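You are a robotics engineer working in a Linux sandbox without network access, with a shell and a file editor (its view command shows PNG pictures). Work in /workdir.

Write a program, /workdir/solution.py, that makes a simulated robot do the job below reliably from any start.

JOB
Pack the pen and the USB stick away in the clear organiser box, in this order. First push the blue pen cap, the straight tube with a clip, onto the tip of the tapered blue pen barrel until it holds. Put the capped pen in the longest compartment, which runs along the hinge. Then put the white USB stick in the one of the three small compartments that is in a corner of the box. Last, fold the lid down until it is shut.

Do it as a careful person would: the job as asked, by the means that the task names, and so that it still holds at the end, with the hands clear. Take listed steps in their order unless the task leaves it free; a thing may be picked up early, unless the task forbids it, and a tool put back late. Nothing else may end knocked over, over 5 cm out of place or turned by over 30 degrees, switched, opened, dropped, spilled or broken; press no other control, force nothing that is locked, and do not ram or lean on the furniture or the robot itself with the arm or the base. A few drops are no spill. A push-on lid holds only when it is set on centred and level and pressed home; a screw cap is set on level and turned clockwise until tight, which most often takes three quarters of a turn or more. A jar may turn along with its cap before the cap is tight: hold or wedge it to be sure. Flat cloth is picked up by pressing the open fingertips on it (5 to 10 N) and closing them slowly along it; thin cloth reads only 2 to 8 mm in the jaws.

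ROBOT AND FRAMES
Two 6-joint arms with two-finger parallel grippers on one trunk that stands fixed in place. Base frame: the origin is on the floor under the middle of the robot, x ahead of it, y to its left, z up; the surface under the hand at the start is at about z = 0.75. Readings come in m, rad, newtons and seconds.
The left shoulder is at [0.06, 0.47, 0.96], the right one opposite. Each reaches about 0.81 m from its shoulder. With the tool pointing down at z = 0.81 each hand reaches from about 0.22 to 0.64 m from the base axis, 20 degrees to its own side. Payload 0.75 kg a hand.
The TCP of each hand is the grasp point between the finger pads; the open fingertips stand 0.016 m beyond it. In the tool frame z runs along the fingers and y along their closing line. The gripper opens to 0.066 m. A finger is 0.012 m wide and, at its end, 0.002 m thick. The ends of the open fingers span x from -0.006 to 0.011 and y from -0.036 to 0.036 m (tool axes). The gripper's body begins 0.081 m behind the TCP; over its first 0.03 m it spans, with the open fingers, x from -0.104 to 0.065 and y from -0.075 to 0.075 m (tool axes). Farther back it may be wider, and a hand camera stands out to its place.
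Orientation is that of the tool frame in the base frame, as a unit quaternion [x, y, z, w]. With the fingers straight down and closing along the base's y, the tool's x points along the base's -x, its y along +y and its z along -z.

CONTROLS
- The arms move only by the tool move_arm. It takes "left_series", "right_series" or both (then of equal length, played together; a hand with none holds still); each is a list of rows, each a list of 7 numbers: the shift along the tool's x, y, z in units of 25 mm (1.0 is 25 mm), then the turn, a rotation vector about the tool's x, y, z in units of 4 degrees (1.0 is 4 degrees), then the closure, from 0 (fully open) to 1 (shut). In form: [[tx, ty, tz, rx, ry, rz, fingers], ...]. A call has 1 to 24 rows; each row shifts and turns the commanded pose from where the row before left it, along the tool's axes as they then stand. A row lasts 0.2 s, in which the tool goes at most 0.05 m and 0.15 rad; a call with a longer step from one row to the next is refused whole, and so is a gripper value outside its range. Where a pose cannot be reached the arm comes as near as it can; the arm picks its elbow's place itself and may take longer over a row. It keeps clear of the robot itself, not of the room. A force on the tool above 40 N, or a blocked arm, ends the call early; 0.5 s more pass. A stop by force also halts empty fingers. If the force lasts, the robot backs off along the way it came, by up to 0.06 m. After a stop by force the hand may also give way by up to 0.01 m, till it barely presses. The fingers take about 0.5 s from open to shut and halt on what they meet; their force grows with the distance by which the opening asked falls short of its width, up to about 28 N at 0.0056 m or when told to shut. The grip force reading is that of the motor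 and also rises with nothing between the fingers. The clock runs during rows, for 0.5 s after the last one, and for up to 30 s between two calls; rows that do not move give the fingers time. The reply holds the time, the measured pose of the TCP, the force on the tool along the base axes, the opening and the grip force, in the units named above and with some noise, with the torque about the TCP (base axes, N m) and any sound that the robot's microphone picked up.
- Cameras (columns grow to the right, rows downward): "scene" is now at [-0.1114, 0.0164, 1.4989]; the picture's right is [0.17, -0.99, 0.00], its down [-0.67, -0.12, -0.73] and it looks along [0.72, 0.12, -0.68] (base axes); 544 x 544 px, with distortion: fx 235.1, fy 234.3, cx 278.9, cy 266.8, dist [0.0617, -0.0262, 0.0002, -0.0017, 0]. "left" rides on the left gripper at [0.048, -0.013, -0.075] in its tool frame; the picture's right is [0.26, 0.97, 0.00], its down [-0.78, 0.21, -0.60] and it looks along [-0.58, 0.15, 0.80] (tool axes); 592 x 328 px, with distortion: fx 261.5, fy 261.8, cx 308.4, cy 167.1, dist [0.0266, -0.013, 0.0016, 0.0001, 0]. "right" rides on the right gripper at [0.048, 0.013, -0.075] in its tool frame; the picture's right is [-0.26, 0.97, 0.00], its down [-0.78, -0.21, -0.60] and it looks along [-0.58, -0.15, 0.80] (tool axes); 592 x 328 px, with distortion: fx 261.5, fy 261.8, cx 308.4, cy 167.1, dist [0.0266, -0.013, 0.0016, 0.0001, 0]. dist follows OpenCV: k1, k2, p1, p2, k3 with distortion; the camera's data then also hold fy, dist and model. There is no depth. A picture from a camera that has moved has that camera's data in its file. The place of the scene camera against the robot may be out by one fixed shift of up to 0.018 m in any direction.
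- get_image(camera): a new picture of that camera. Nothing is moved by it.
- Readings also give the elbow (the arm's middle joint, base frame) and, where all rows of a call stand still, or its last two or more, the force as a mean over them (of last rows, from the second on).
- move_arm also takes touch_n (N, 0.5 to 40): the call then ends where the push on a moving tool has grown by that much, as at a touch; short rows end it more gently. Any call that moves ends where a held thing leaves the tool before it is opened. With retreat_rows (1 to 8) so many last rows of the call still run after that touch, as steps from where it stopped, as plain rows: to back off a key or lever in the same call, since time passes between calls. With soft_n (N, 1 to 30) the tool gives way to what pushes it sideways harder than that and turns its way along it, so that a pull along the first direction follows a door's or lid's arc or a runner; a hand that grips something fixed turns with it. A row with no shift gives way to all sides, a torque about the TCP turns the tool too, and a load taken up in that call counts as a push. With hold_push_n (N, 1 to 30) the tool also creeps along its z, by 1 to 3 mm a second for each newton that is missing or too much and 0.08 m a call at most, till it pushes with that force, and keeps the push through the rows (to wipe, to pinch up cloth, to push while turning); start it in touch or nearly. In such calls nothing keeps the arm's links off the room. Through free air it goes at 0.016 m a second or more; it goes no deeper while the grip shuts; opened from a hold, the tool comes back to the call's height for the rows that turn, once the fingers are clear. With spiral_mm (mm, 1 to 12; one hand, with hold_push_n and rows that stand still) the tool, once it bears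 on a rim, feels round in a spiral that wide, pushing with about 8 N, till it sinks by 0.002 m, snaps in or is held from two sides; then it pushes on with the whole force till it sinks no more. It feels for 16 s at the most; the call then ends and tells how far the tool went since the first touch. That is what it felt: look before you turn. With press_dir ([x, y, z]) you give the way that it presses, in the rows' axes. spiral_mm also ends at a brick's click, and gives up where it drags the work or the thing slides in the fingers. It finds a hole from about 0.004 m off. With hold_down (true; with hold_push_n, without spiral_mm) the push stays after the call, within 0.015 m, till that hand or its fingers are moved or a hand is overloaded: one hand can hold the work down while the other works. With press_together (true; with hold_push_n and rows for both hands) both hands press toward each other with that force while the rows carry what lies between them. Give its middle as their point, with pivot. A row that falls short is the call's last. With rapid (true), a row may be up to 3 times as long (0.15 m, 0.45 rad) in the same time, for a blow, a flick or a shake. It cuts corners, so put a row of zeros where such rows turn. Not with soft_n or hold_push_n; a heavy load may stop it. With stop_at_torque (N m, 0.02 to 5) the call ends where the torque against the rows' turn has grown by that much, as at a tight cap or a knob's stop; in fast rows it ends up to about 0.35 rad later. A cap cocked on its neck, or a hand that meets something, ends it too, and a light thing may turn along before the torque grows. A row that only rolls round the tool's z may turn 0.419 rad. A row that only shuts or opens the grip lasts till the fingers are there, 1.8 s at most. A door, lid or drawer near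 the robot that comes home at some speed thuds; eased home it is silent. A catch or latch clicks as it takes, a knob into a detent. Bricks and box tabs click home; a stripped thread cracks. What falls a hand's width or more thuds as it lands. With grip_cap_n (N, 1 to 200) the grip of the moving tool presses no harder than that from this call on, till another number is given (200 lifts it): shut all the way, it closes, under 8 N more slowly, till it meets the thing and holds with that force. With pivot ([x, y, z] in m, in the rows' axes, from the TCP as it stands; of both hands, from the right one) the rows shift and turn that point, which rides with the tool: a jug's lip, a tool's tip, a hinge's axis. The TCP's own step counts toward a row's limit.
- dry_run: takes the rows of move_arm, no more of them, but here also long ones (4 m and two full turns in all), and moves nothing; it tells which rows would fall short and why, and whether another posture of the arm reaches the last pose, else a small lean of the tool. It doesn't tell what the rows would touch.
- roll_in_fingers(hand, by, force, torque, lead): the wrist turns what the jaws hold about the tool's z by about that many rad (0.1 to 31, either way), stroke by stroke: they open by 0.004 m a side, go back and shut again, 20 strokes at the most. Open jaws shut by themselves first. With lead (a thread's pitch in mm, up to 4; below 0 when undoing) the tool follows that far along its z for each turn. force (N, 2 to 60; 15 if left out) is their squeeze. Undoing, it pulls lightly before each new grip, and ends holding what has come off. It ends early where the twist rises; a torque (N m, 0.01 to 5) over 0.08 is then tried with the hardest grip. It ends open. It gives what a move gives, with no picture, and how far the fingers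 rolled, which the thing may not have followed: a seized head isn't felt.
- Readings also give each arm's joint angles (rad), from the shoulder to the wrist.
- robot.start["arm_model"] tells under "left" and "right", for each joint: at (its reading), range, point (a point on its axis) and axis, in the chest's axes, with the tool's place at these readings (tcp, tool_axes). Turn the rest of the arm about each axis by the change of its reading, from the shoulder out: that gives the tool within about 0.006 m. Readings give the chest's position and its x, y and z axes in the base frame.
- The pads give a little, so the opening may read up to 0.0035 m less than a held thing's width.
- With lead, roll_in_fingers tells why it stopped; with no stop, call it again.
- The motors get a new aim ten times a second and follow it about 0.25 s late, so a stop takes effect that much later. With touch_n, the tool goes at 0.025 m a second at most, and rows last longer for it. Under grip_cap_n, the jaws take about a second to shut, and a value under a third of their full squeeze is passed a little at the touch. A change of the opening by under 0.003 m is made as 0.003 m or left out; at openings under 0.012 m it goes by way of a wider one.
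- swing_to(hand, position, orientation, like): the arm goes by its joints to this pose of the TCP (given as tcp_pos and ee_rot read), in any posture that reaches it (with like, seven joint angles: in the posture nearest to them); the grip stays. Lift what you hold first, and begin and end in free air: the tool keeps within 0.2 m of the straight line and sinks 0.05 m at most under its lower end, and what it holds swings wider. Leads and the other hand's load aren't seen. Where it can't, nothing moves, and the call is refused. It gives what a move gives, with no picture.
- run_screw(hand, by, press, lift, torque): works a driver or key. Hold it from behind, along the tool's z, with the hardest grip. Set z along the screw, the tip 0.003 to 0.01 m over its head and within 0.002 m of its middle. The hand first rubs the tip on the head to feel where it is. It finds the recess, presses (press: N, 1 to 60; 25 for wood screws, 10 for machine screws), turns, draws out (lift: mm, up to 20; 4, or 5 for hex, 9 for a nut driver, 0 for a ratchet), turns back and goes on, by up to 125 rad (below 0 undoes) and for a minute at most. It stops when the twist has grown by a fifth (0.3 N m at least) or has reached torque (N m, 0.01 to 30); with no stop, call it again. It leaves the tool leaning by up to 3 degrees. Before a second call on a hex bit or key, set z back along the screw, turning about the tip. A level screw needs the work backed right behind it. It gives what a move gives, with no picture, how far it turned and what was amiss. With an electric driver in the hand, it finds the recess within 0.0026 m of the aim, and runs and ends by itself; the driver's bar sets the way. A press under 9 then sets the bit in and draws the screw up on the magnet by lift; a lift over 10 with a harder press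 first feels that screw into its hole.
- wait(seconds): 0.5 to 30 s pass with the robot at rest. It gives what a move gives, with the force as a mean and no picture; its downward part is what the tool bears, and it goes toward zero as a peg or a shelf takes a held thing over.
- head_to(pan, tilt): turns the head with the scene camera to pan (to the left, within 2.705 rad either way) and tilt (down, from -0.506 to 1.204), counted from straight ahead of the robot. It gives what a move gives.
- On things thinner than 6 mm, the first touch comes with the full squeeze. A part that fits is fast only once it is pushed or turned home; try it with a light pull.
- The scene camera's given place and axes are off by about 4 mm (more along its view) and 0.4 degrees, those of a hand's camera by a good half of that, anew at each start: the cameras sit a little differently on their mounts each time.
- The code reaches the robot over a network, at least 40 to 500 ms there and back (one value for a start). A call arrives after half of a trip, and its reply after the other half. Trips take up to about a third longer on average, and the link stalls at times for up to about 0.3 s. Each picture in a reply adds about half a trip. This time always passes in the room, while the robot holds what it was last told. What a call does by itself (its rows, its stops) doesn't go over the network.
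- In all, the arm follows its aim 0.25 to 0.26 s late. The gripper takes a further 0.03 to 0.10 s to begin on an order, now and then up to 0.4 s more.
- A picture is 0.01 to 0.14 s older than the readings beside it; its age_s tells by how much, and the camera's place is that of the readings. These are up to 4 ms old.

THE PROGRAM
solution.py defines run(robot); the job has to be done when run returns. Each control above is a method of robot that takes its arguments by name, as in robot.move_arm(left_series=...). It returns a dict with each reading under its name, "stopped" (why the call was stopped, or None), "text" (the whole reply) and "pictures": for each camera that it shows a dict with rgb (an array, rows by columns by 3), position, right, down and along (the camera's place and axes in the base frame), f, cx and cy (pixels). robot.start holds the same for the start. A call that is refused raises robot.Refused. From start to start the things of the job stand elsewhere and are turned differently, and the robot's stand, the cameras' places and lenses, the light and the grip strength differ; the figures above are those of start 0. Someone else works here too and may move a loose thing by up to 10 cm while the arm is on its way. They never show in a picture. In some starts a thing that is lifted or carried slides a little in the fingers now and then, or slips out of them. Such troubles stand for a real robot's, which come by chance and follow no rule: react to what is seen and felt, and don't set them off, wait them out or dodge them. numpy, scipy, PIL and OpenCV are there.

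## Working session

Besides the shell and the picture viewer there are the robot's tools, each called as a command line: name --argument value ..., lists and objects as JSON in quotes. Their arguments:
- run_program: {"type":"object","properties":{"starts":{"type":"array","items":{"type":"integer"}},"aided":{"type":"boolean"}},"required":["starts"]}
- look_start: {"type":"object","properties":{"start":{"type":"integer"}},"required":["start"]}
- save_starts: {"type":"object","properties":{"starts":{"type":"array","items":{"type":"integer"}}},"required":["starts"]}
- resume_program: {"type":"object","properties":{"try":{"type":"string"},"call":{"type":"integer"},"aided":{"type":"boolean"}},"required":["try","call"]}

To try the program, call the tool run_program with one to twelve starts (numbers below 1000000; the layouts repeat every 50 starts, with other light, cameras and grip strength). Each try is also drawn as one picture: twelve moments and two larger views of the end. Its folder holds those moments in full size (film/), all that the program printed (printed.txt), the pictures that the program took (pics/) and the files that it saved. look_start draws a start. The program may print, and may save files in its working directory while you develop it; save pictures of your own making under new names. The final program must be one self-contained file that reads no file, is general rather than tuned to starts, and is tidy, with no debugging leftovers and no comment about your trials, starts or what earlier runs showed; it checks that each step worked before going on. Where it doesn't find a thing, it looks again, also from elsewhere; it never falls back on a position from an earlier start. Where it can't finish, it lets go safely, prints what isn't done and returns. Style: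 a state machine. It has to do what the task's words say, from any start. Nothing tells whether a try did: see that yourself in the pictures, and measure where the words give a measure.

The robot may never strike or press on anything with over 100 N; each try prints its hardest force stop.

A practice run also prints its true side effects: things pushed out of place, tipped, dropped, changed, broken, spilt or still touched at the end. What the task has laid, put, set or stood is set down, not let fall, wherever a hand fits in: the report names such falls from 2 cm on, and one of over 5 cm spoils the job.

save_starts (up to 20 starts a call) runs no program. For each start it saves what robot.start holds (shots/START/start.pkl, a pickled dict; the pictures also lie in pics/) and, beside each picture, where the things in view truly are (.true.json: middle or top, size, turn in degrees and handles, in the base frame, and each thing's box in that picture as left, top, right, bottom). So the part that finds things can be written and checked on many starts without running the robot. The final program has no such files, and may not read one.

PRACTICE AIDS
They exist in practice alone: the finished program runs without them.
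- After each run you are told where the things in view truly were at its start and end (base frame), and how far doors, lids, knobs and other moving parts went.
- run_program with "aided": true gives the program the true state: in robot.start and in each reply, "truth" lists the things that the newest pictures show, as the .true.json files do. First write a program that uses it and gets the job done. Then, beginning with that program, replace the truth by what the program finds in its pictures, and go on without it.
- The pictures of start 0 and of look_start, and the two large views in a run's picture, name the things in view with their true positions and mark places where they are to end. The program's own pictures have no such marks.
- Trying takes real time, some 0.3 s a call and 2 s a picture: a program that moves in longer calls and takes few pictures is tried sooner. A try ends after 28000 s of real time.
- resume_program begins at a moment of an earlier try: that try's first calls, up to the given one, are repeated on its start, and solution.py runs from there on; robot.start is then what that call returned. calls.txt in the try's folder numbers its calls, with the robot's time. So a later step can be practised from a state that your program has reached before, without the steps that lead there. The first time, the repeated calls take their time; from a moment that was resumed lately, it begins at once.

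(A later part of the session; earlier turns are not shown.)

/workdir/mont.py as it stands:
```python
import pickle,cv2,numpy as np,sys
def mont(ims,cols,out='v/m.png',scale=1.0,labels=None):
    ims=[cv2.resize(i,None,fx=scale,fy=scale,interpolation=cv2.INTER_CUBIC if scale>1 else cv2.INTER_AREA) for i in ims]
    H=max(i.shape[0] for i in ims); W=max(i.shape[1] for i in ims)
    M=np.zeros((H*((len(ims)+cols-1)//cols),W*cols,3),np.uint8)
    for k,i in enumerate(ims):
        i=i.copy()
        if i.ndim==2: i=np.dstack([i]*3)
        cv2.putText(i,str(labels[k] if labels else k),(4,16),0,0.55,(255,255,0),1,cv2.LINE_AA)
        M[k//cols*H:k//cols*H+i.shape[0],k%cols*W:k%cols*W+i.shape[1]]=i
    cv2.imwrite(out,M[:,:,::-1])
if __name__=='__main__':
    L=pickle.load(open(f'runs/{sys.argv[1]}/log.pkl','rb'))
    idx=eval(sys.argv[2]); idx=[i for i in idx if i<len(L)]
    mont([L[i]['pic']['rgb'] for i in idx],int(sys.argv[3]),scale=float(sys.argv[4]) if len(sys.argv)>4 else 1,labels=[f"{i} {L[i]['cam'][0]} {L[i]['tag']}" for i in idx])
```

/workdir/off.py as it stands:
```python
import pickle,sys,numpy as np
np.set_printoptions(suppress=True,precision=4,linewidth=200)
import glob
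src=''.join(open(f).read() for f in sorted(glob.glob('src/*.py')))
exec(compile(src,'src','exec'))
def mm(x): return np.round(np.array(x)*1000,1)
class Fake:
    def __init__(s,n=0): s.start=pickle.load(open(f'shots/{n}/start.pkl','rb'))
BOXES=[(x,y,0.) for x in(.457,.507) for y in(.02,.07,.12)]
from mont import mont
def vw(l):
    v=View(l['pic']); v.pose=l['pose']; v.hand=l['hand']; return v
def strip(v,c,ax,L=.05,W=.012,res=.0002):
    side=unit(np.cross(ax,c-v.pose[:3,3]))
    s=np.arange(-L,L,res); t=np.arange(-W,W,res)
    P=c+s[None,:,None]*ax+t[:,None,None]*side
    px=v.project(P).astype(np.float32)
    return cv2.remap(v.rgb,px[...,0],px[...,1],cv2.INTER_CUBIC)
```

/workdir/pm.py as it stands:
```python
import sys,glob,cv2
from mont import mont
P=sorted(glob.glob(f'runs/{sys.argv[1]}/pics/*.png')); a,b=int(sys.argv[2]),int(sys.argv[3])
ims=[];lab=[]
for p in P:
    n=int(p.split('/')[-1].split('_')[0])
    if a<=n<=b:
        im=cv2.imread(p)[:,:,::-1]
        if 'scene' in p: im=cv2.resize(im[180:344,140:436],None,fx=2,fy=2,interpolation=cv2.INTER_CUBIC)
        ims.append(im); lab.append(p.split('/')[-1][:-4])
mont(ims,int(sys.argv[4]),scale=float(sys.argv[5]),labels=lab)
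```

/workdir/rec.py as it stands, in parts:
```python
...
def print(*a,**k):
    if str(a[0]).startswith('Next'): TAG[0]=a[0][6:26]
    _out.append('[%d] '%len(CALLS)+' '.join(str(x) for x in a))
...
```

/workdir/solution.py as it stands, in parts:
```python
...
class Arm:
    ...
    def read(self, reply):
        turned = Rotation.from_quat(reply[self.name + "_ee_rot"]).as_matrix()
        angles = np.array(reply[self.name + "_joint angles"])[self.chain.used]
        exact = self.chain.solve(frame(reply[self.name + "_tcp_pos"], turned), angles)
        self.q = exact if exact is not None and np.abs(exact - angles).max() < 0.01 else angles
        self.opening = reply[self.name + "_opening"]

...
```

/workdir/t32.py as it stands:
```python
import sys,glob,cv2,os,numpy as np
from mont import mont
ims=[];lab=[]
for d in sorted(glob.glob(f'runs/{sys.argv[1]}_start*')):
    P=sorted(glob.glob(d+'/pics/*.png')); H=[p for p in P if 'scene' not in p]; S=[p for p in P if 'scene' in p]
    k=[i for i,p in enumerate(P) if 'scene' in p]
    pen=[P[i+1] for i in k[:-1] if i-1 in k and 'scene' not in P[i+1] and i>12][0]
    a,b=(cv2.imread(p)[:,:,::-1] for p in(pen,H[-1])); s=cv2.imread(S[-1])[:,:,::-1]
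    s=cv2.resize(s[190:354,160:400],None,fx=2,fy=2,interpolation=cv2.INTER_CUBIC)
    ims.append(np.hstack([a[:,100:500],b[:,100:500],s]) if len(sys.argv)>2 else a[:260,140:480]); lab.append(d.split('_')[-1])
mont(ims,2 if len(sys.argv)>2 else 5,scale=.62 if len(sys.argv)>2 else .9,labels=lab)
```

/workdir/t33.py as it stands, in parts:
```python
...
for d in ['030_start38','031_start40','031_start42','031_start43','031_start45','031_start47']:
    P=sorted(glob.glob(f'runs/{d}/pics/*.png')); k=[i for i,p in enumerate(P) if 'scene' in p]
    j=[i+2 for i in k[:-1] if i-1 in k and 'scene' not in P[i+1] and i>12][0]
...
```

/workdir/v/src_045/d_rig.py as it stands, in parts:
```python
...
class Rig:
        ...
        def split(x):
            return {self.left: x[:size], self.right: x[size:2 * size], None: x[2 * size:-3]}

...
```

View /workdir/v/m.png

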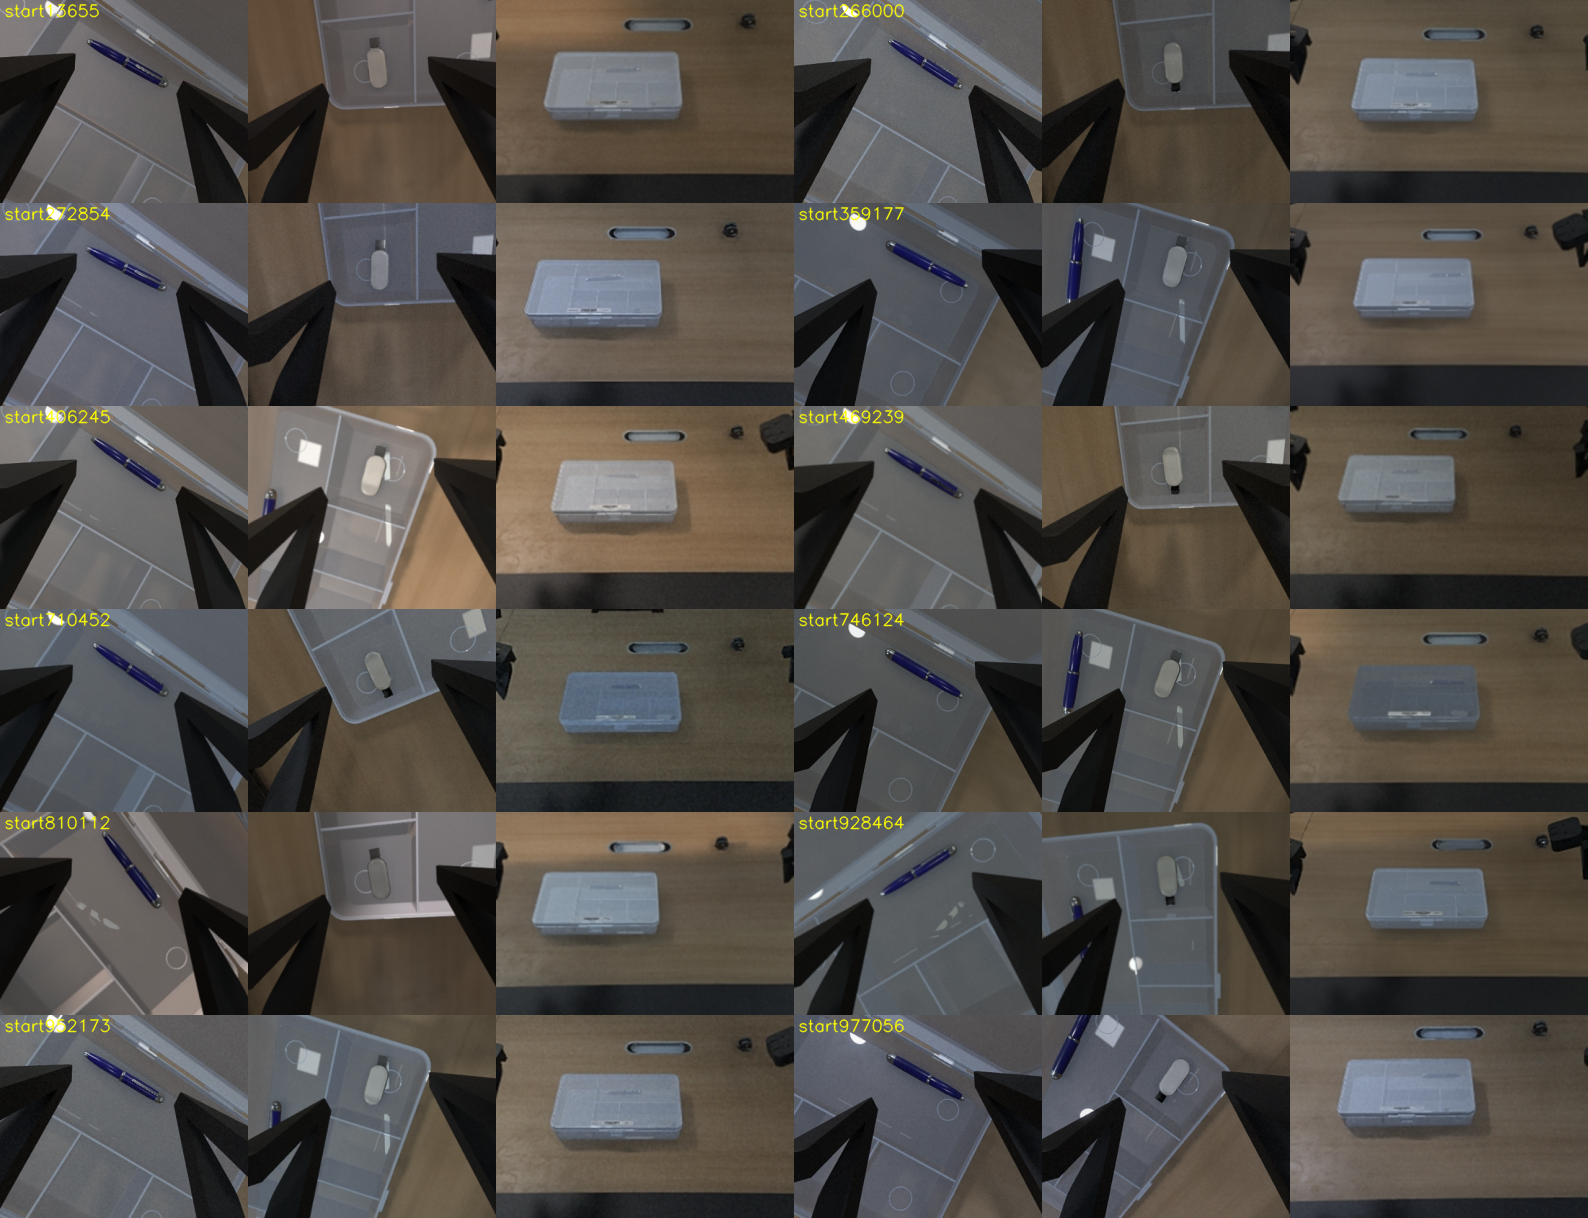

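run_program --starts '[976899,496428,701753,291466,499868,93338,38872,929169,842965,732051,945546,361684]'

```text
start 976899: the program ran to its end; ended at 259 s after 140 calls; force stops 0; side effects: none; picture: runs/046_start976899/film.png
truly, at the start (base frame, m): pen barrel middle [0.29, 0.05, 0.756], turned -90.0 degrees; organiser's long back compartment top [0.504, 0.068, 0.752], turned -90.0 degrees; wide USB stick middle [0.392, -0.135, 0.755], turned 106.0 degrees; organiser's right small compartment top [0.411, -0.006, 0.752], turned -90.0 degrees; organiser lid middle [0.564, 0.12, 0.904], turned to 86.0 degrees (shut 0.0, open 191.0); organiser latch middle [0.543, 0.12, 1.01], turned to 26.0 degrees (shut 0.0, open 80.0); pen cap middle [0.259, 0.2, 0.758], turned -90.0 degrees; organiser box middle [0.457, 0.12, 0.777], turned -90.0 degrees
truly, at the end (base frame, m): pen barrel middle [0.544, 0.127, 0.759], turned 179.0 degrees; organiser's long back compartment top [0.506, 0.067, 0.752], turned -90.0 degrees; wide USB stick middle [0.415, -0.011, 0.757], turned 93.0 degrees; organiser's right small compartment top [0.412, -0.007, 0.752], turned -90.0 degrees; organiser lid middle [0.461, 0.119, 0.813], turned to -0.0 degrees (shut 0.0, open 191.0); organiser latch middle [0.354, 0.119, 0.8], turned to 26.0 degrees (shut 0.0, open 80.0); organiser box middle [0.458, 0.119, 0.777], turned -90.0 degrees
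truly, parts that move: organiser lid turns from 0 (shut) to 191 (open) degrees: 86 at the start, -0 to 86 on the way, -0 at the end; organiser latch turns from 0 (shut) to 80 (open) degrees: 26 at the start, 26 to 26 on the way, 26 at the end
Next: measure the box.
Next: pick up the cap.
Next: pick up the barrel.
Next: push the cap onto the barrel.
Next: put the pen in the long compartment.
Next: pick up the USB stick.
Next: put the USB stick in the corner compartment.
Next: fold the lid down.
Next: make sure that the lid is shut.
Done: the capped pen and the USB stick are in their compartments and the lid is shut.

start 496428: the program ran to its end; ended at 240 s after 147 calls; force stops 0; side effects: none; picture: runs/046_start496428/film.png
truly, at the start (base frame, m): pen barrel middle [0.34, 0.0, 0.756], turned -90.0 degrees; organiser's long back compartment top [0.554, 0.018, 0.752], turned -90.0 degrees; wide USB stick middle [0.363, -0.081, 0.755], turned 6.0 degrees; organiser's right small compartment top [0.461, -0.056, 0.752], turned -90.0 degrees; organiser lid middle [0.614, 0.07, 0.904], turned to 86.0 degrees (shut 0.0, open 191.0); organiser latch middle [0.593, 0.07, 1.01], turned to 26.0 degrees (shut 0.0, open 80.0); pen cap middle [0.309, 0.15, 0.758], turned -90.0 degrees; organiser box middle [0.507, 0.07, 0.777], turned -90.0 degrees
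truly, at the end (base frame, m): pen barrel middle [0.586, -0.04, 0.759], turned 178.0 degrees; organiser's long back compartment top [0.554, 0.018, 0.752], turned -90.0 degrees; wide USB stick middle [0.464, -0.059, 0.757], turned 90.0 degrees; organiser's right small compartment top [0.46, -0.057, 0.752], turned -90.0 degrees; organiser lid middle [0.509, 0.069, 0.813], turned to -0.0 degrees (shut 0.0, open 191.0); organiser box middle [0.507, 0.069, 0.777], turned -90.0 degrees
truly, parts that move: organiser lid turns from 0 (shut) to 191 (open) degrees: 86 at the start, -0 to 86.2 on the way, -0 at the end; organiser latch turns from 0 (shut) to 80 (open) degrees: 26 at the start, 26 to 26 on the way, 26 at the end
Next: measure the box.
Next: pick up the cap.
Next: pick up the barrel.
Next: push the cap onto the barrel.
Next: put the pen in the long compartment.
Next: pick up the USB stick.
Next: put the USB stick in the corner compartment.
Next: fold the lid down.
Next: make sure that the lid is shut.
Done: the capped pen and the USB stick are in their compartments and the lid is shut.

start 701753: the program ran to its end; ended at 229 s after 139 calls; force stops 0; side effects: none; picture: runs/046_start701753/film.png
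truly, at the start (base frame, m): pen barrel middle [0.29, 0.0, 0.756], turned -90.0 degrees; organiser's long back compartment top [0.504, 0.018, 0.752], turned -90.0 degrees; wide USB stick middle [0.347, -0.149, 0.755], turned 32.0 degrees; organiser's right small compartment top [0.411, -0.056, 0.752], turned -90.0 degrees; organiser lid middle [0.564, 0.07, 0.904], turned to 86.0 degrees (shut 0.0, open 191.0); organiser latch middle [0.543, 0.07, 1.01], turned to 26.0 degrees (shut 0.0, open 80.0); pen cap middle [0.259, 0.15, 0.758], turned -90.0 degrees; organiser box middle [0.457, 0.07, 0.777], turned -90.0 degrees
truly, at the end (base frame, m): pen barrel middle [0.54, -0.04, 0.759], turned -178.0 degrees; organiser's long back compartment top [0.506, 0.017, 0.752], turned -90.0 degrees; wide USB stick middle [0.417, -0.061, 0.757], turned 90.0 degrees; organiser's right small compartment top [0.412, -0.058, 0.752], turned -90.0 degrees; organiser lid middle [0.461, 0.068, 0.813], turned to -0.0 degrees (shut 0.0, open 191.0); organiser latch middle [0.354, 0.068, 0.8], turned to 26.0 degrees (shut 0.0, open 80.0); organiser box middle [0.459, 0.068, 0.777], turned -90.0 degrees
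truly, parts that move: organiser lid turns from 0 (shut) to 191 (open) degrees: 86 at the start, -0 to 86 on the way, -0 at the end; organiser latch turns from 0 (shut) to 80 (open) degrees: 26 at the start, 26 to 26 on the way, 26 at the end
Next: measure the box.
Next: pick up the cap.
Next: pick up the barrel.
Next: push the cap onto the barrel.
Next: put the pen in the long compartment.
Next: pick up the USB stick.
Next: put the USB stick in the corner compartment.
Next: fold the lid down.
Next: make sure that the lid is shut.
Done: the capped pen and the USB stick are in their compartments and the lid is shut.

start 291466: the program ran to its end; ended at 284 s after 165 calls; force stops 0; side effects: none; picture: runs/046_start291466/film.png
truly, at the start (base frame, m): pen barrel middle [0.34, 0.0, 0.756], turned -90.0 degrees; organiser's long back compartment top [0.554, 0.018, 0.752], turned -90.0 degrees; wide USB stick middle [0.47, -0.269, 0.755], turned 66.0 degrees; organiser's right small compartment top [0.461, -0.056, 0.752], turned -90.0 degrees; organiser lid middle [0.614, 0.07, 0.904], turned to 86.0 degrees (shut 0.0, open 191.0); organiser latch middle [0.593, 0.07, 1.01], turned to 26.0 degrees (shut 0.0, open 80.0); pen cap middle [0.309, 0.15, 0.758], turned -90.0 degrees; organiser box middle [0.507, 0.07, 0.777], turned -90.0 degrees
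truly, at the end (base frame, m): pen barrel middle [0.59, 0.075, 0.759], turned -176.0 degrees; organiser's long back compartment top [0.556, 0.017, 0.752], turned -90.0 degrees; wide USB stick middle [0.465, -0.056, 0.757], turned 90.0 degrees; organiser's right small compartment top [0.462, -0.058, 0.752], turned -90.0 degrees; organiser lid middle [0.511, 0.069, 0.813], turned to -0.0 degrees (shut 0.0, open 191.0); organiser box middle [0.508, 0.069, 0.777], turned -90.0 degrees
truly, parts that move: organiser lid turns from 0 (shut) to 191 (open) degrees: 86 at the start, -0 to 86 on the way, -0 at the end; organiser latch turns from 0 (shut) to 80 (open) degrees: 26 at the start, 26 to 26 on the way, 26 at the end
Next: measure the box.
Next: pick up the cap.
Next: pick up the barrel.
Next: push the cap onto the barrel.
Next: put the pen in the long compartment.
Next: pick up the USB stick.
Setback: the fingers missed the USB stick.
Next: pick up the USB stick.
Next: put the USB stick in the corner compartment.
Next: fold the lid down.
Next: make sure that the lid is shut.
Done: the capped pen and the USB stick are in their compartments and the lid is shut.

start 499868: the program ran to its end; ended at 295 s after 163 calls; force stops 0; side effects: none; picture: runs/046_start499868/film.png
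truly, at the start (base frame, m): pen barrel middle [0.29, 0.05, 0.756], turned -90.0 degrees; organiser's long back compartment top [0.504, 0.068, 0.752], turned -90.0 degrees; wide USB stick middle [0.478, -0.156, 0.755], turned -177.0 degrees; organiser's right small compartment top [0.411, -0.006, 0.752], turned -90.0 degrees; organiser lid middle [0.564, 0.12, 0.904], turned to 86.0 degrees (shut 0.0, open 191.0); organiser latch middle [0.543, 0.12, 1.01], turned to 26.0 degrees (shut 0.0, open 80.0); pen cap middle [0.259, 0.2, 0.758], turned -90.0 degrees; organiser box middle [0.457, 0.12, 0.777], turned -90.0 degrees
truly, at the end (base frame, m): pen barrel middle [0.544, 0.126, 0.759], turned -179.0 degrees; organiser's long back compartment top [0.506, 0.067, 0.752], turned -90.0 degrees; wide USB stick middle [0.414, -0.013, 0.757], turned -91.0 degrees; organiser's right small compartment top [0.412, -0.008, 0.752], turned -90.0 degrees; organiser lid middle [0.461, 0.119, 0.813], turned to -0.0 degrees (shut 0.0, open 191.0); organiser box middle [0.458, 0.119, 0.777], turned -90.0 degrees
truly, parts that move: organiser lid turns from 0 (shut) to 191 (open) degrees: 86 at the start, -0 to 86 on the way, -0 at the end; organiser latch turns from 0 (shut) to 80 (open) degrees: 26 at the start, 26 to 26 on the way, 26 at the end
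Next: measure the box.
Next: pick up the cap.
Next: pick up the barrel.
Next: push the cap onto the barrel.
Next: put the pen in the long compartment.
Next: pick up the USB stick.
Setback: the fingers missed the USB stick.
Next: pick up the USB stick.
Next: put the USB stick in the corner compartment.
Next: fold the lid down.
Next: make sure that the lid is shut.
Done: the capped pen and the USB stick are in their compartments and the lid is shut.

start 93338: the program ran to its end; ended at 311 s after 148 calls; force stops 0; side effects: none; picture: runs/046_start93338/film.png
truly, at the start (base frame, m): pen barrel middle [0.29, -0.05, 0.756], turned -90.0 degrees; organiser's long back compartment top [0.504, -0.032, 0.752], turned -90.0 degrees; wide USB stick middle [0.403, -0.314, 0.755], turned -178.0 degrees; organiser's right small compartment top [0.411, -0.106, 0.752], turned -90.0 degrees; organiser lid middle [0.564, 0.02, 0.904], turned to 86.0 degrees (shut 0.0, open 191.0); organiser latch middle [0.543, 0.02, 1.01], turned to 26.0 degrees (shut 0.0, open 80.0); pen cap middle [0.259, 0.1, 0.758], turned -90.0 degrees; organiser box middle [0.457, 0.02, 0.777], turned -90.0 degrees
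truly, at the end (base frame, m): pen barrel middle [0.542, -0.092, 0.759], turned -179.0 degrees; organiser's long back compartment top [0.506, -0.033, 0.752], turned -90.0 degrees; wide USB stick middle [0.417, -0.108, 0.757], turned -93.0 degrees; organiser's right small compartment top [0.412, -0.108, 0.752], turned -90.0 degrees; organiser lid middle [0.461, 0.018, 0.813], turned to -0.0 degrees (shut 0.0, open 191.0); organiser box middle [0.459, 0.018, 0.777], turned -90.0 degrees
truly, parts that move: organiser lid turns from 0 (shut) to 191 (open) degrees: 86 at the start, -0 to 86 on the way, -0 at the end; organiser latch turns from 0 (shut) to 80 (open) degrees: 26 at the start, 26 to 26 on the way, 26 at the end
Next: measure the box.
Next: pick up the cap.
Next: pick up the barrel.
Next: push the cap onto the barrel.
Next: put the pen in the long compartment.
Next: pick up the USB stick.
Setback: the USB stick is no longer where it was.
Next: pick up the USB stick.
Next: put the USB stick in the corner compartment.
Next: fold the lid down.
Next: make sure that the lid is shut.
Done: the capped pen and the USB stick are in their compartments and the lid is shut.

start 38872: the program ran to its end; ended at 242 s after 144 calls; force stops 0; side effects: none; picture: runs/046_start38872/film.png
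truly, at the start (base frame, m): pen barrel middle [0.29, 0.0, 0.756], turned -90.0 degrees; organiser's long back compartment top [0.504, 0.018, 0.752], turned -90.0 degrees; wide USB stick middle [0.481, -0.213, 0.755], turned 51.0 degrees; organiser's right small compartment top [0.411, -0.056, 0.752], turned -90.0 degrees; organiser lid middle [0.564, 0.07, 0.904], turned to 86.0 degrees (shut 0.0, open 191.0); organiser latch middle [0.543, 0.07, 1.01], turned to 26.0 degrees (shut 0.0, open 80.0); pen cap middle [0.259, 0.15, 0.758], turned -90.0 degrees; organiser box middle [0.457, 0.07, 0.777], turned -90.0 degrees
truly, at the end (base frame, m): pen barrel middle [0.543, 0.072, 0.759], turned -179.0 degrees; organiser's long back compartment top [0.505, 0.017, 0.752], turned -90.0 degrees; wide USB stick middle [0.414, -0.06, 0.757], turned 89.0 degrees; organiser's right small compartment top [0.412, -0.058, 0.752], turned -90.0 degrees; organiser lid middle [0.461, 0.069, 0.813], turned to -0.0 degrees (shut 0.0, open 191.0); organiser box middle [0.458, 0.069, 0.777], turned -90.0 degrees
truly, parts that move: organiser lid turns from 0 (shut) to 191 (open) degrees: 86 at the start, -0 to 86 on the way, -0 at the end; organiser latch turns from 0 (shut) to 80 (open) degrees: 26 at the start, 26 to 26 on the way, 26 at the end
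Next: measure the box.
Next: pick up the cap.
Next: pick up the barrel.
Next: push the cap onto the barrel.
Next: put the pen in the long compartment.
Next: pick up the USB stick.
Next: put the USB stick in the corner compartment.
Next: fold the lid down.
Next: make sure that the lid is shut.
Done: the capped pen and the USB stick are in their compartments and the lid is shut.

start 929169: the program ran to its end; ended at 231 s after 138 calls; force stops 0; side effects: none; picture: runs/046_start929169/film.png
truly, at the start (base frame, m): pen barrel middle [0.29, -0.05, 0.756], turned -90.0 degrees; organiser's long back compartment top [0.504, -0.032, 0.752], turned -90.0 degrees; wide USB stick middle [0.475, -0.202, 0.755], turned -109.0 degrees; organiser's right small compartment top [0.411, -0.106, 0.752], turned -90.0 degrees; organiser lid middle [0.564, 0.02, 0.904], turned to 86.0 degrees (shut 0.0, open 191.0); organiser latch middle [0.543, 0.02, 1.01], turned to 26.0 degrees (shut 0.0, open 80.0); pen cap middle [0.259, 0.1, 0.758], turned -90.0 degrees; organiser box middle [0.457, 0.02, 0.777], turned -90.0 degrees
truly, at the end (base frame, m): pen barrel middle [0.535, -0.093, 0.759], turned -180.0 degrees; organiser's long back compartment top [0.505, -0.033, 0.752], turned -90.0 degrees; wide USB stick middle [0.417, -0.109, 0.757], turned -92.0 degrees; organiser lid middle [0.46, 0.019, 0.813], turned to -0.0 degrees (shut 0.0, open 191.0); organiser latch middle [0.353, 0.018, 0.8], turned to 26.0 degrees (shut 0.0, open 80.0); organiser box middle [0.458, 0.019, 0.777], turned -90.0 degrees
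truly, parts that move: organiser lid turns from 0 (shut) to 191 (open) degrees: 86 at the start, -0 to 86 on the way, -0 at the end; organiser latch turns from 0 (shut) to 80 (open) degrees: 26 at the start, 26 to 26 on the way, 26 at the end
Next: measure the box.
Next: pick up the cap.
Next: pick up the barrel.
Next: push the cap onto the barrel.
Next: put the pen in the long compartment.
Next: pick up the USB stick.
Next: put the USB stick in the corner compartment.
Next: fold the lid down.
Next: make sure that the lid is shut.
Done: the capped pen and the USB stick are in their compartments and the lid is shut.

start 842965: the program ran to its end; ended at 278 s after 157 calls; force stops 0; side effects: none; picture: runs/046_start842965/film.png
truly, at the start (base frame, m): pen barrel middle [0.34, -0.05, 0.756], turned -90.0 degrees; organiser's long back compartment top [0.554, -0.032, 0.752], turned -90.0 degrees; wide USB stick middle [0.346, -0.129, 0.755], turned -99.0 degrees; organiser's right small compartment top [0.461, -0.106, 0.752], turned -90.0 degrees; organiser lid middle [0.614, 0.02, 0.904], turned to 86.0 degrees (shut 0.0, open 191.0); organiser latch middle [0.593, 0.02, 1.01], turned to 26.0 degrees (shut 0.0, open 80.0); pen cap middle [0.309, 0.1, 0.758], turned -90.0 degrees; organiser box middle [0.507, 0.02, 0.777], turned -90.0 degrees
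truly, at the end (base frame, m): pen barrel middle [0.584, -0.094, 0.759], turned 180.0 degrees; wide USB stick middle [0.466, -0.113, 0.757], turned -90.0 degrees; organiser's right small compartment top [0.462, -0.108, 0.752], turned -90.0 degrees; organiser lid middle [0.511, 0.018, 0.813], turned to -0.0 degrees (shut 0.0, open 191.0)
truly, parts that move: organiser lid turns from 0 (shut) to 191 (open) degrees: 86 at the start, -0 to 86 on the way, -0 at the end; organiser latch turns from 0 (shut) to 80 (open) degrees: 26 at the start, 26 to 26 on the way, 26 at the end
Next: measure the box.
Next: pick up the cap.
Next: pick up the barrel.
Next: push the cap onto the barrel.
Next: put the pen in the long compartment.
Next: pick up the USB stick.
Setback: the fingers missed the USB stick.
Next: pick up the USB stick.
Next: put the USB stick in the corner compartment.
Next: fold the lid down.
Next: make sure that the lid is shut.
Done: the capped pen and the USB stick are in their compartments and the lid is shut.

start 732051: the program ran to its end; ended at 256 s after 155 calls; force stops 0; side effects: none; picture: runs/046_start732051/film.png
truly, at the start (base frame, m): pen barrel middle [0.29, 0.0, 0.756], turned -90.0 degrees; organiser's long back compartment top [0.504, 0.018, 0.752], turned -90.0 degrees; wide USB stick middle [0.37, -0.248, 0.755], turned -55.0 degrees; organiser's right small compartment top [0.411, -0.056, 0.752], turned -90.0 degrees; organiser lid middle [0.564, 0.07, 0.904], turned to 86.0 degrees (shut 0.0, open 191.0); organiser latch middle [0.543, 0.07, 1.01], turned to 26.0 degrees (shut 0.0, open 80.0); pen cap middle [0.259, 0.15, 0.758], turned -90.0 degrees; organiser box middle [0.457, 0.07, 0.777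], turned -90.0 degrees
truly, at the end (base frame, m): pen barrel middle [0.534, 0.074, 0.759], turned 1.0 degrees; organiser's long back compartment top [0.505, 0.017, 0.752], turned -90.0 degrees; wide USB stick middle [0.415, -0.059, 0.757], turned -90.0 degrees; organiser's right small compartment top [0.412, -0.058, 0.752], turned -90.0 degrees; organiser lid middle [0.461, 0.069, 0.813], turned to -0.0 degrees (shut 0.0, open 191.0); organiser latch middle [0.354, 0.069, 0.8], turned to 26.0 degrees (shut 0.0, open 80.0); organiser box middle [0.458, 0.069, 0.777], turned -90.0 degrees
truly, parts that move: organiser lid turns from 0 (shut) to 191 (open) degrees: 86 at the start, -0 to 86 on the way, -0 at the end; organiser latch turns from 0 (shut) to 80 (open) degrees: 26 at the start, 26 to 26 on the way, 26 at the end
Next: measure the box.
Next: pick up the cap.
Next: pick up the barrel.
Next: push the cap onto the barrel.
Next: put the pen in the long compartment.
Next: pick up the USB stick.
Setback: the fingers missed the USB stick.
Next: pick up the USB stick.
Next: put the USB stick in the corner compartment.
Next: fold the lid down.
Next: make sure that the lid is shut.
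Done: the capped pen and the USB stick are in their compartments and the lid is shut.

start 945546: the program ran to its end; ended at 265 s after 142 calls; force stops 0; side effects: none; picture: runs/046_start945546/film.png
truly, at the start (base frame, m): pen barrel middle [0.29, 0.05, 0.756], turned -90.0 degrees; organiser's long back compartment top [0.504, 0.068, 0.752], turned -90.0 degrees; wide USB stick middle [0.49, -0.168, 0.755], turned -88.0 degrees; organiser's right small compartment top [0.411, -0.006, 0.752], turned -90.0 degrees; organiser lid middle [0.564, 0.12, 0.904], turned to 86.0 degrees (shut 0.0, open 191.0); organiser latch middle [0.543, 0.12, 1.01], turned to 26.0 degrees (shut 0.0, open 80.0); pen cap middle [0.259, 0.2, 0.758], turned -90.0 degrees; organiser box middle [0.457, 0.12, 0.777], turned -90.0 degrees
truly, at the end (base frame, m): pen barrel middle [0.547, 0.125, 0.759], turned 180.0 degrees; organiser's long back compartment top [0.507, 0.066, 0.752], turned -90.0 degrees; wide USB stick middle [0.417, -0.012, 0.757], turned -97.0 degrees; organiser's right small compartment top [0.413, -0.009, 0.752], turned -90.0 degrees; organiser lid middle [0.462, 0.118, 0.813], turned to -0.0 degrees (shut 0.0, open 191.0); organiser latch middle [0.356, 0.118, 0.8], turned to 26.0 degrees (shut 0.0, open 80.0); organiser box middle [0.46, 0.118, 0.777], turned -90.0 degrees
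truly, parts that move: organiser lid turns from 0 (shut) to 191 (open) degrees: 86 at the start, -0 to 86 on the way, -0 at the end; organiser latch turns from 0 (shut) to 80 (open) degrees: 26 at the start, 26 to 26 on the way, 26 at the end
Next: measure the box.
Next: pick up the cap.
Next: pick up the barrel.
Next: push the cap onto the barrel.
Next: put the pen in the long compartment.
Next: pick up the USB stick.
Next: put the USB stick in the corner compartment.
Next: fold the lid down.
Next: make sure that the lid is shut.
Done: the capped pen and the USB stick are in their compartments and the lid is shut.

start 361684: the program ran to its end; ended at 245 s after 135 calls; force stops 0; side effects: none; picture: runs/046_start361684/film.png
truly, at the start (base frame, m): pen barrel middle [0.29, -0.05, 0.756], turned -90.0 degrees; organiser's long back compartment top [0.504, -0.032, 0.752], turned -90.0 degrees; wide USB stick middle [0.281, -0.348, 0.755], turned 172.0 degrees; organiser's right small compartment top [0.411, -0.106, 0.752], turned -90.0 degrees; organiser lid middle [0.564, 0.02, 0.904], turned to 86.0 degrees (shut 0.0, open 191.0); organiser latch middle [0.543, 0.02, 1.01], turned to 26.0 degrees (shut 0.0, open 80.0); pen cap middle [0.259, 0.1, 0.758], turned -90.0 degrees; organiser box middle [0.457, 0.02, 0.777], turned -90.0 degrees
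truly, at the end (base frame, m): pen barrel middle [0.527, -0.091, 0.759], turned 180.0 degrees; organiser's long back compartment top [0.506, -0.033, 0.752], turned -90.0 degrees; wide USB stick middle [0.416, -0.111, 0.757], turned 94.0 degrees; organiser lid middle [0.461, 0.018, 0.813], turned to -0.0 degrees (shut 0.0, open 191.0); organiser box middle [0.458, 0.018, 0.777], turned -90.0 degrees
truly, parts that move: organiser lid turns from 0 (shut) to 191 (open) degrees: 86 at the start, -0 to 86 on the way, -0 at the end; organiser latch turns from 0 (shut) to 80 (open) degrees: 26 at the start, 26 to 26 on the way, 26 at the end
Next: measure the box.
Next: pick up the cap.
Next: pick up the barrel.
Next: push the cap onto the barrel.
Next: put the pen in the long compartment.
Next: pick up the USB stick.
Next: put the USB stick in the corner compartment.
Next: fold the lid down.
Next: make sure that the lid is shut.
Done: the capped pen and the USB stick are in their compartments and the lid is shut.
```

```bash
cd /workdir; ls runs/045_start406245/pics/*.png | sed 's/.*\///' | tr '\n' ' '; python3 pm.py 045_start406245 105 150 4 0.7
```

```text
000_left.png 000_right.png 000_scene.png 006_scene.png 008_left.png 011_left.png 013_left.png 016_left.png 018_left.png 022_right.png 025_right.png 027_right.png 030_right.png 032_right.png 035_scene.png 037_left.png 040_left.png 052_scene.png 054_right.png 057_right.png 075_left.png 076_right.png 083_left.png 084_right.png 102_scene.png 104_scene.png 115_left.png 117_scene.png 120_right.png 123_right.png 136_scene.png 139_right.png 143_right.png 155_scene.png 157_scene.png 168_right.png 170_scene.png 173_scene.png 182_scene.png 
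```

View /workdir/v/m.png

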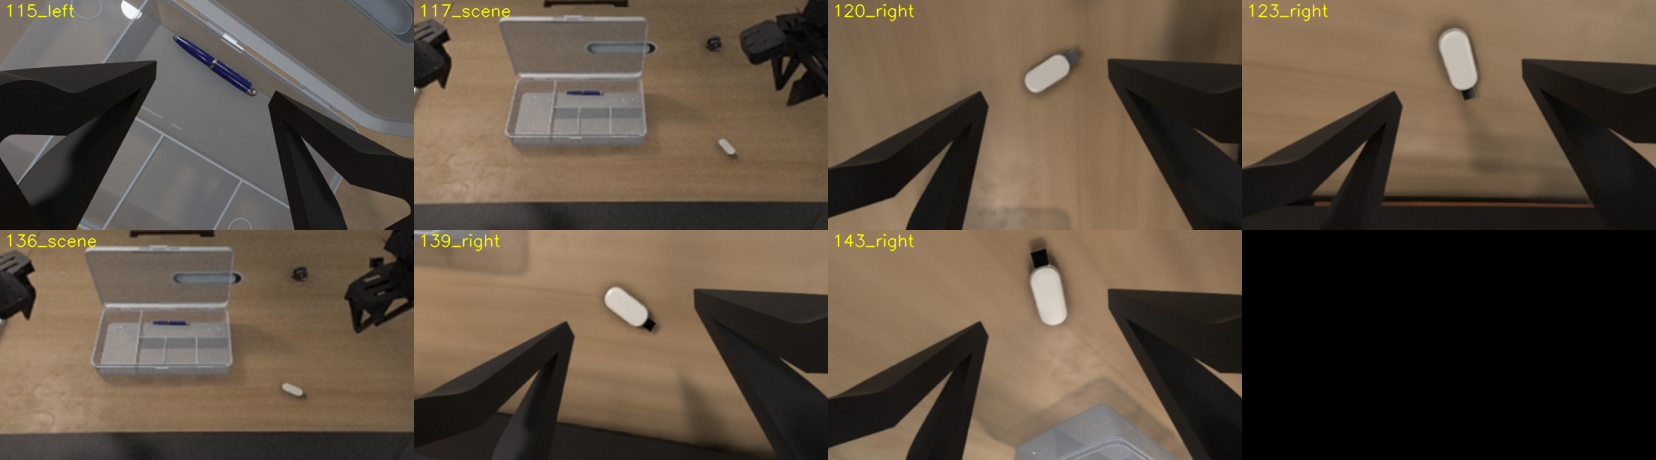

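```bash
cd /workdir; python3 t32.py 046 all; cp v/m.png v/m046.png; cat > y7.py <<'E'
from off import *
import json
ims=[];lab=[]
for d in ['045_start406245','046_start291466','046_start499868','046_start842965','046_start732051','046_start93338']:
    P=sorted(glob.glob(f'runs/{d}/pics/*.png')); k=[i for i,p in enumerate(P) if 'scene' in p]
    j=[i+2 for i in k[:-1] if i-1 in k and 'scene' not in P[i+1] and i>12][0]
    S=[p for p in P[j:] if 'scene' in p][:2]
    last=P[P.index(S[1])-1]
    for p in (S[0],last,S[1]):
        im=cv2.imread(p)[:,:,::-1]
        im=cv2.resize(im[215:345,250:430],None,fx=2,fy=2,interpolation=cv2.INTER_CUBIC) if 'scene' in p else im[:260,130:490]
        ims.append(im); lab.append(d[9:]+' '+p.split('/')[-1][:3])
mont(ims,6,scale=0.85,labels=lab)
E
python3 y7.py
```

```text
(no output)
```

View /workdir/v/m046.png

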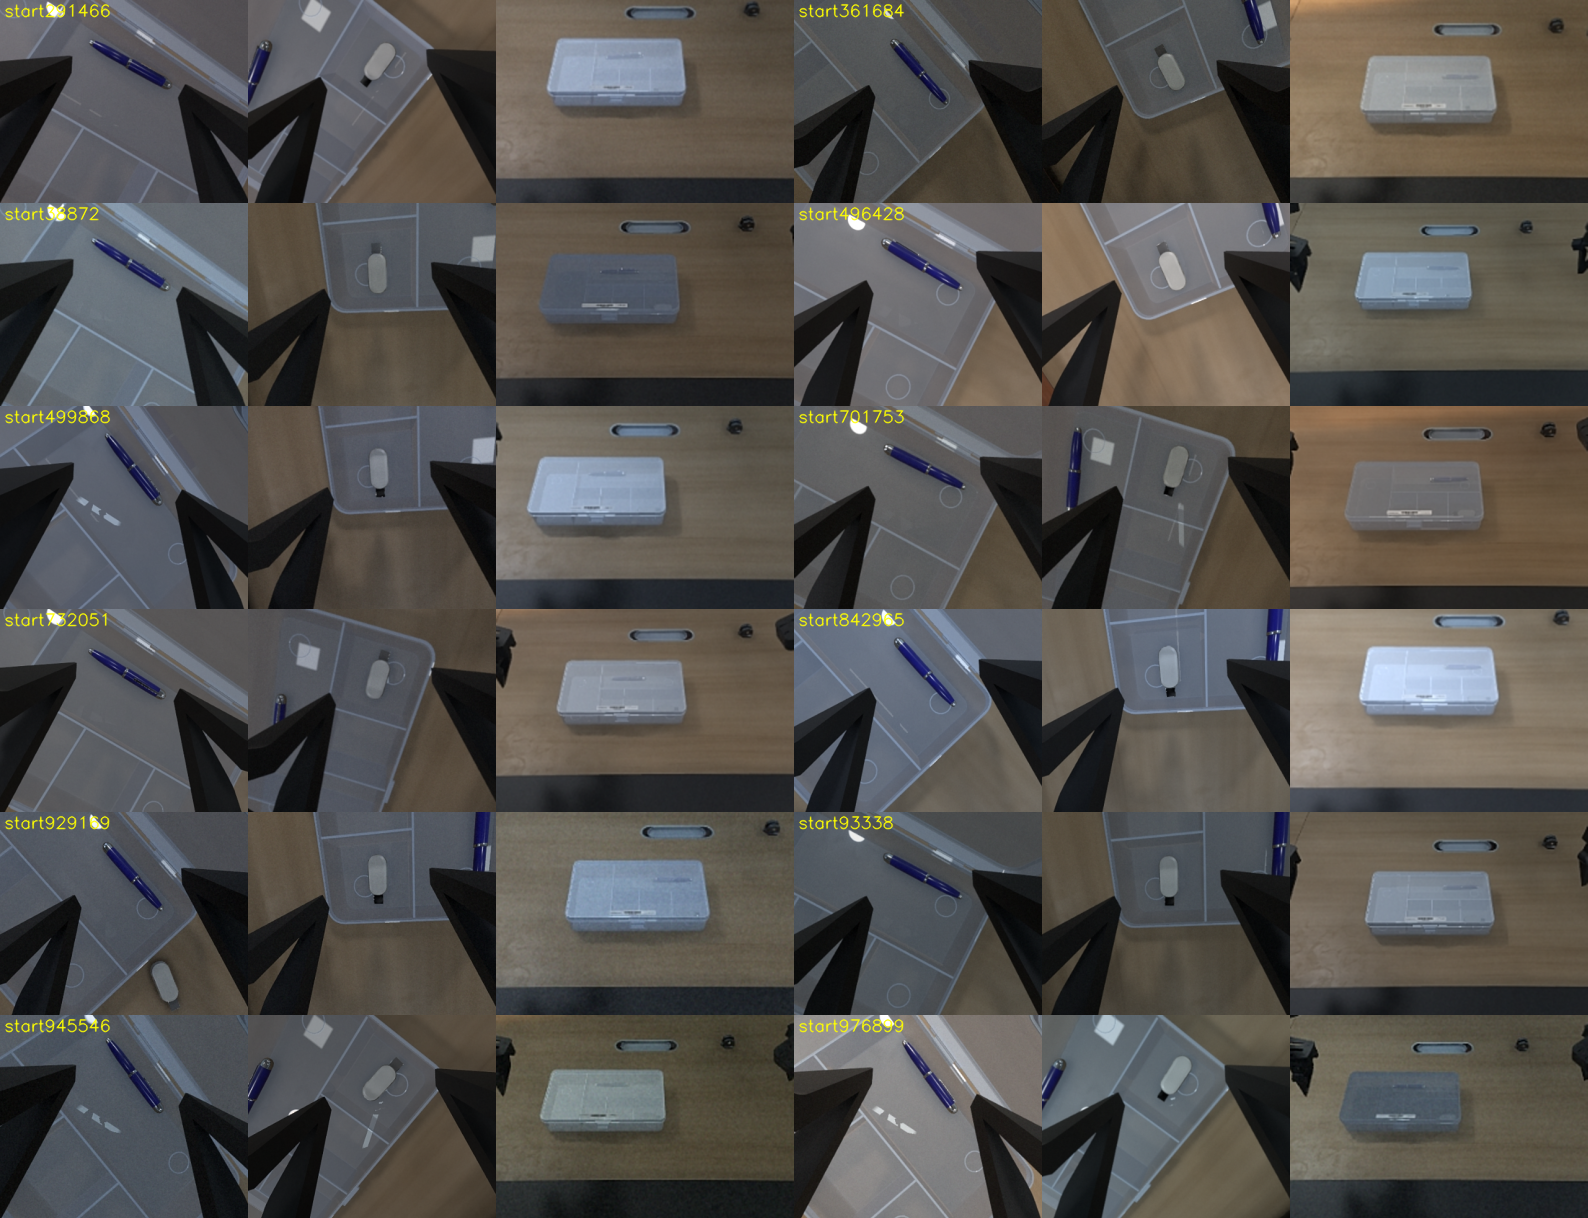

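View /workdir/v/m.png

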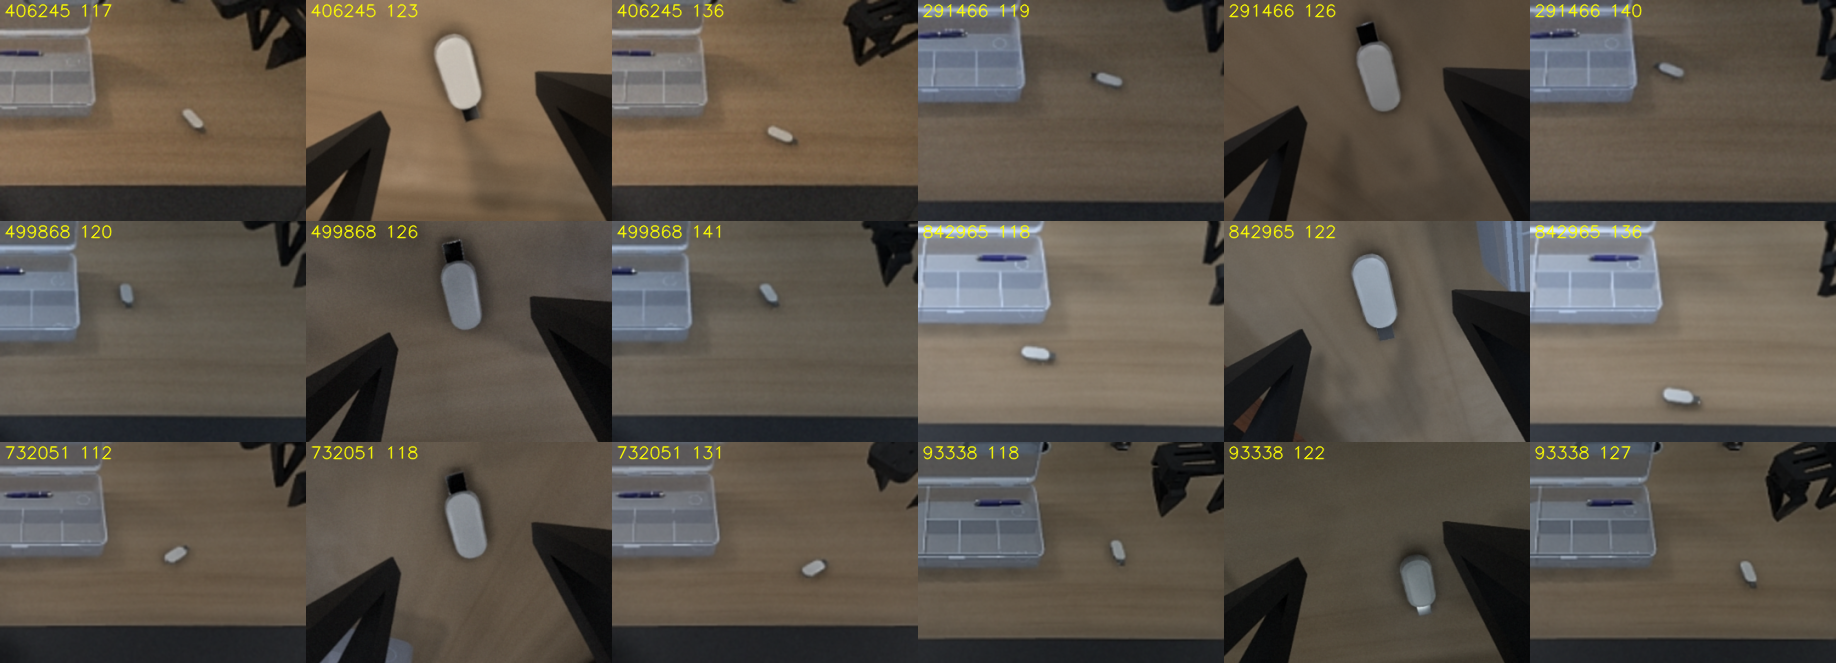

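```bash
cd /workdir; cmp solution.py runs/046_start361684/solution.py && cmp solution.py runs/045_start952173/solution.py && echo "identical to the tested file"; python3 - <<'E'
import ast,re,collections
s=open('solution.py').read(); t=ast.parse(s)
words=collections.Counter(re.findall(r'[A-Za-z_]\w*',s))
names=[n.name for n in ast.walk(t) if isinstance(n,(ast.FunctionDef,ast.ClassDef))]
names+=[x.id for n in t.body if isinstance(n,ast.Assign) for tg in n.targets for x in ast.walk(tg) if isinstance(x,ast.Name)]
print('defined but unused:',[n for n in names if words[n]<2 and not n.startswith('__')])
print('imports:',[ast.unparse(n) for n in t.body if isinstance(n,(ast.Import,ast.ImportFrom))])
print('longest line',max(map(len,s.splitlines())))
E
grep -n -i -E "trial|earlier run|debug|truth|pickle|open\(|np\.load|imread|imwrite|start [0-9]" solution.py; grep -c "print(" solution.py; cat runs/04[56]_*/printed.txt | grep -v "^Next" | sort | uniq -c
```

```text
identical to the tested file
defined but unused: []
imports: ['import contextlib', 'import enum', 'import itertools', 'import math', 'import cv2', 'import numpy as np', 'from scipy import ndimage', 'from scipy.optimize import least_squares', 'from scipy.spatial.transform import Rotation']
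longest line 120
4
     24 Done: the capped pen and the USB stick are in their compartments and the lid is shut.
      1 Setback: the USB stick is no longer where it was.
      5 Setback: the fingers missed the USB stick.
```

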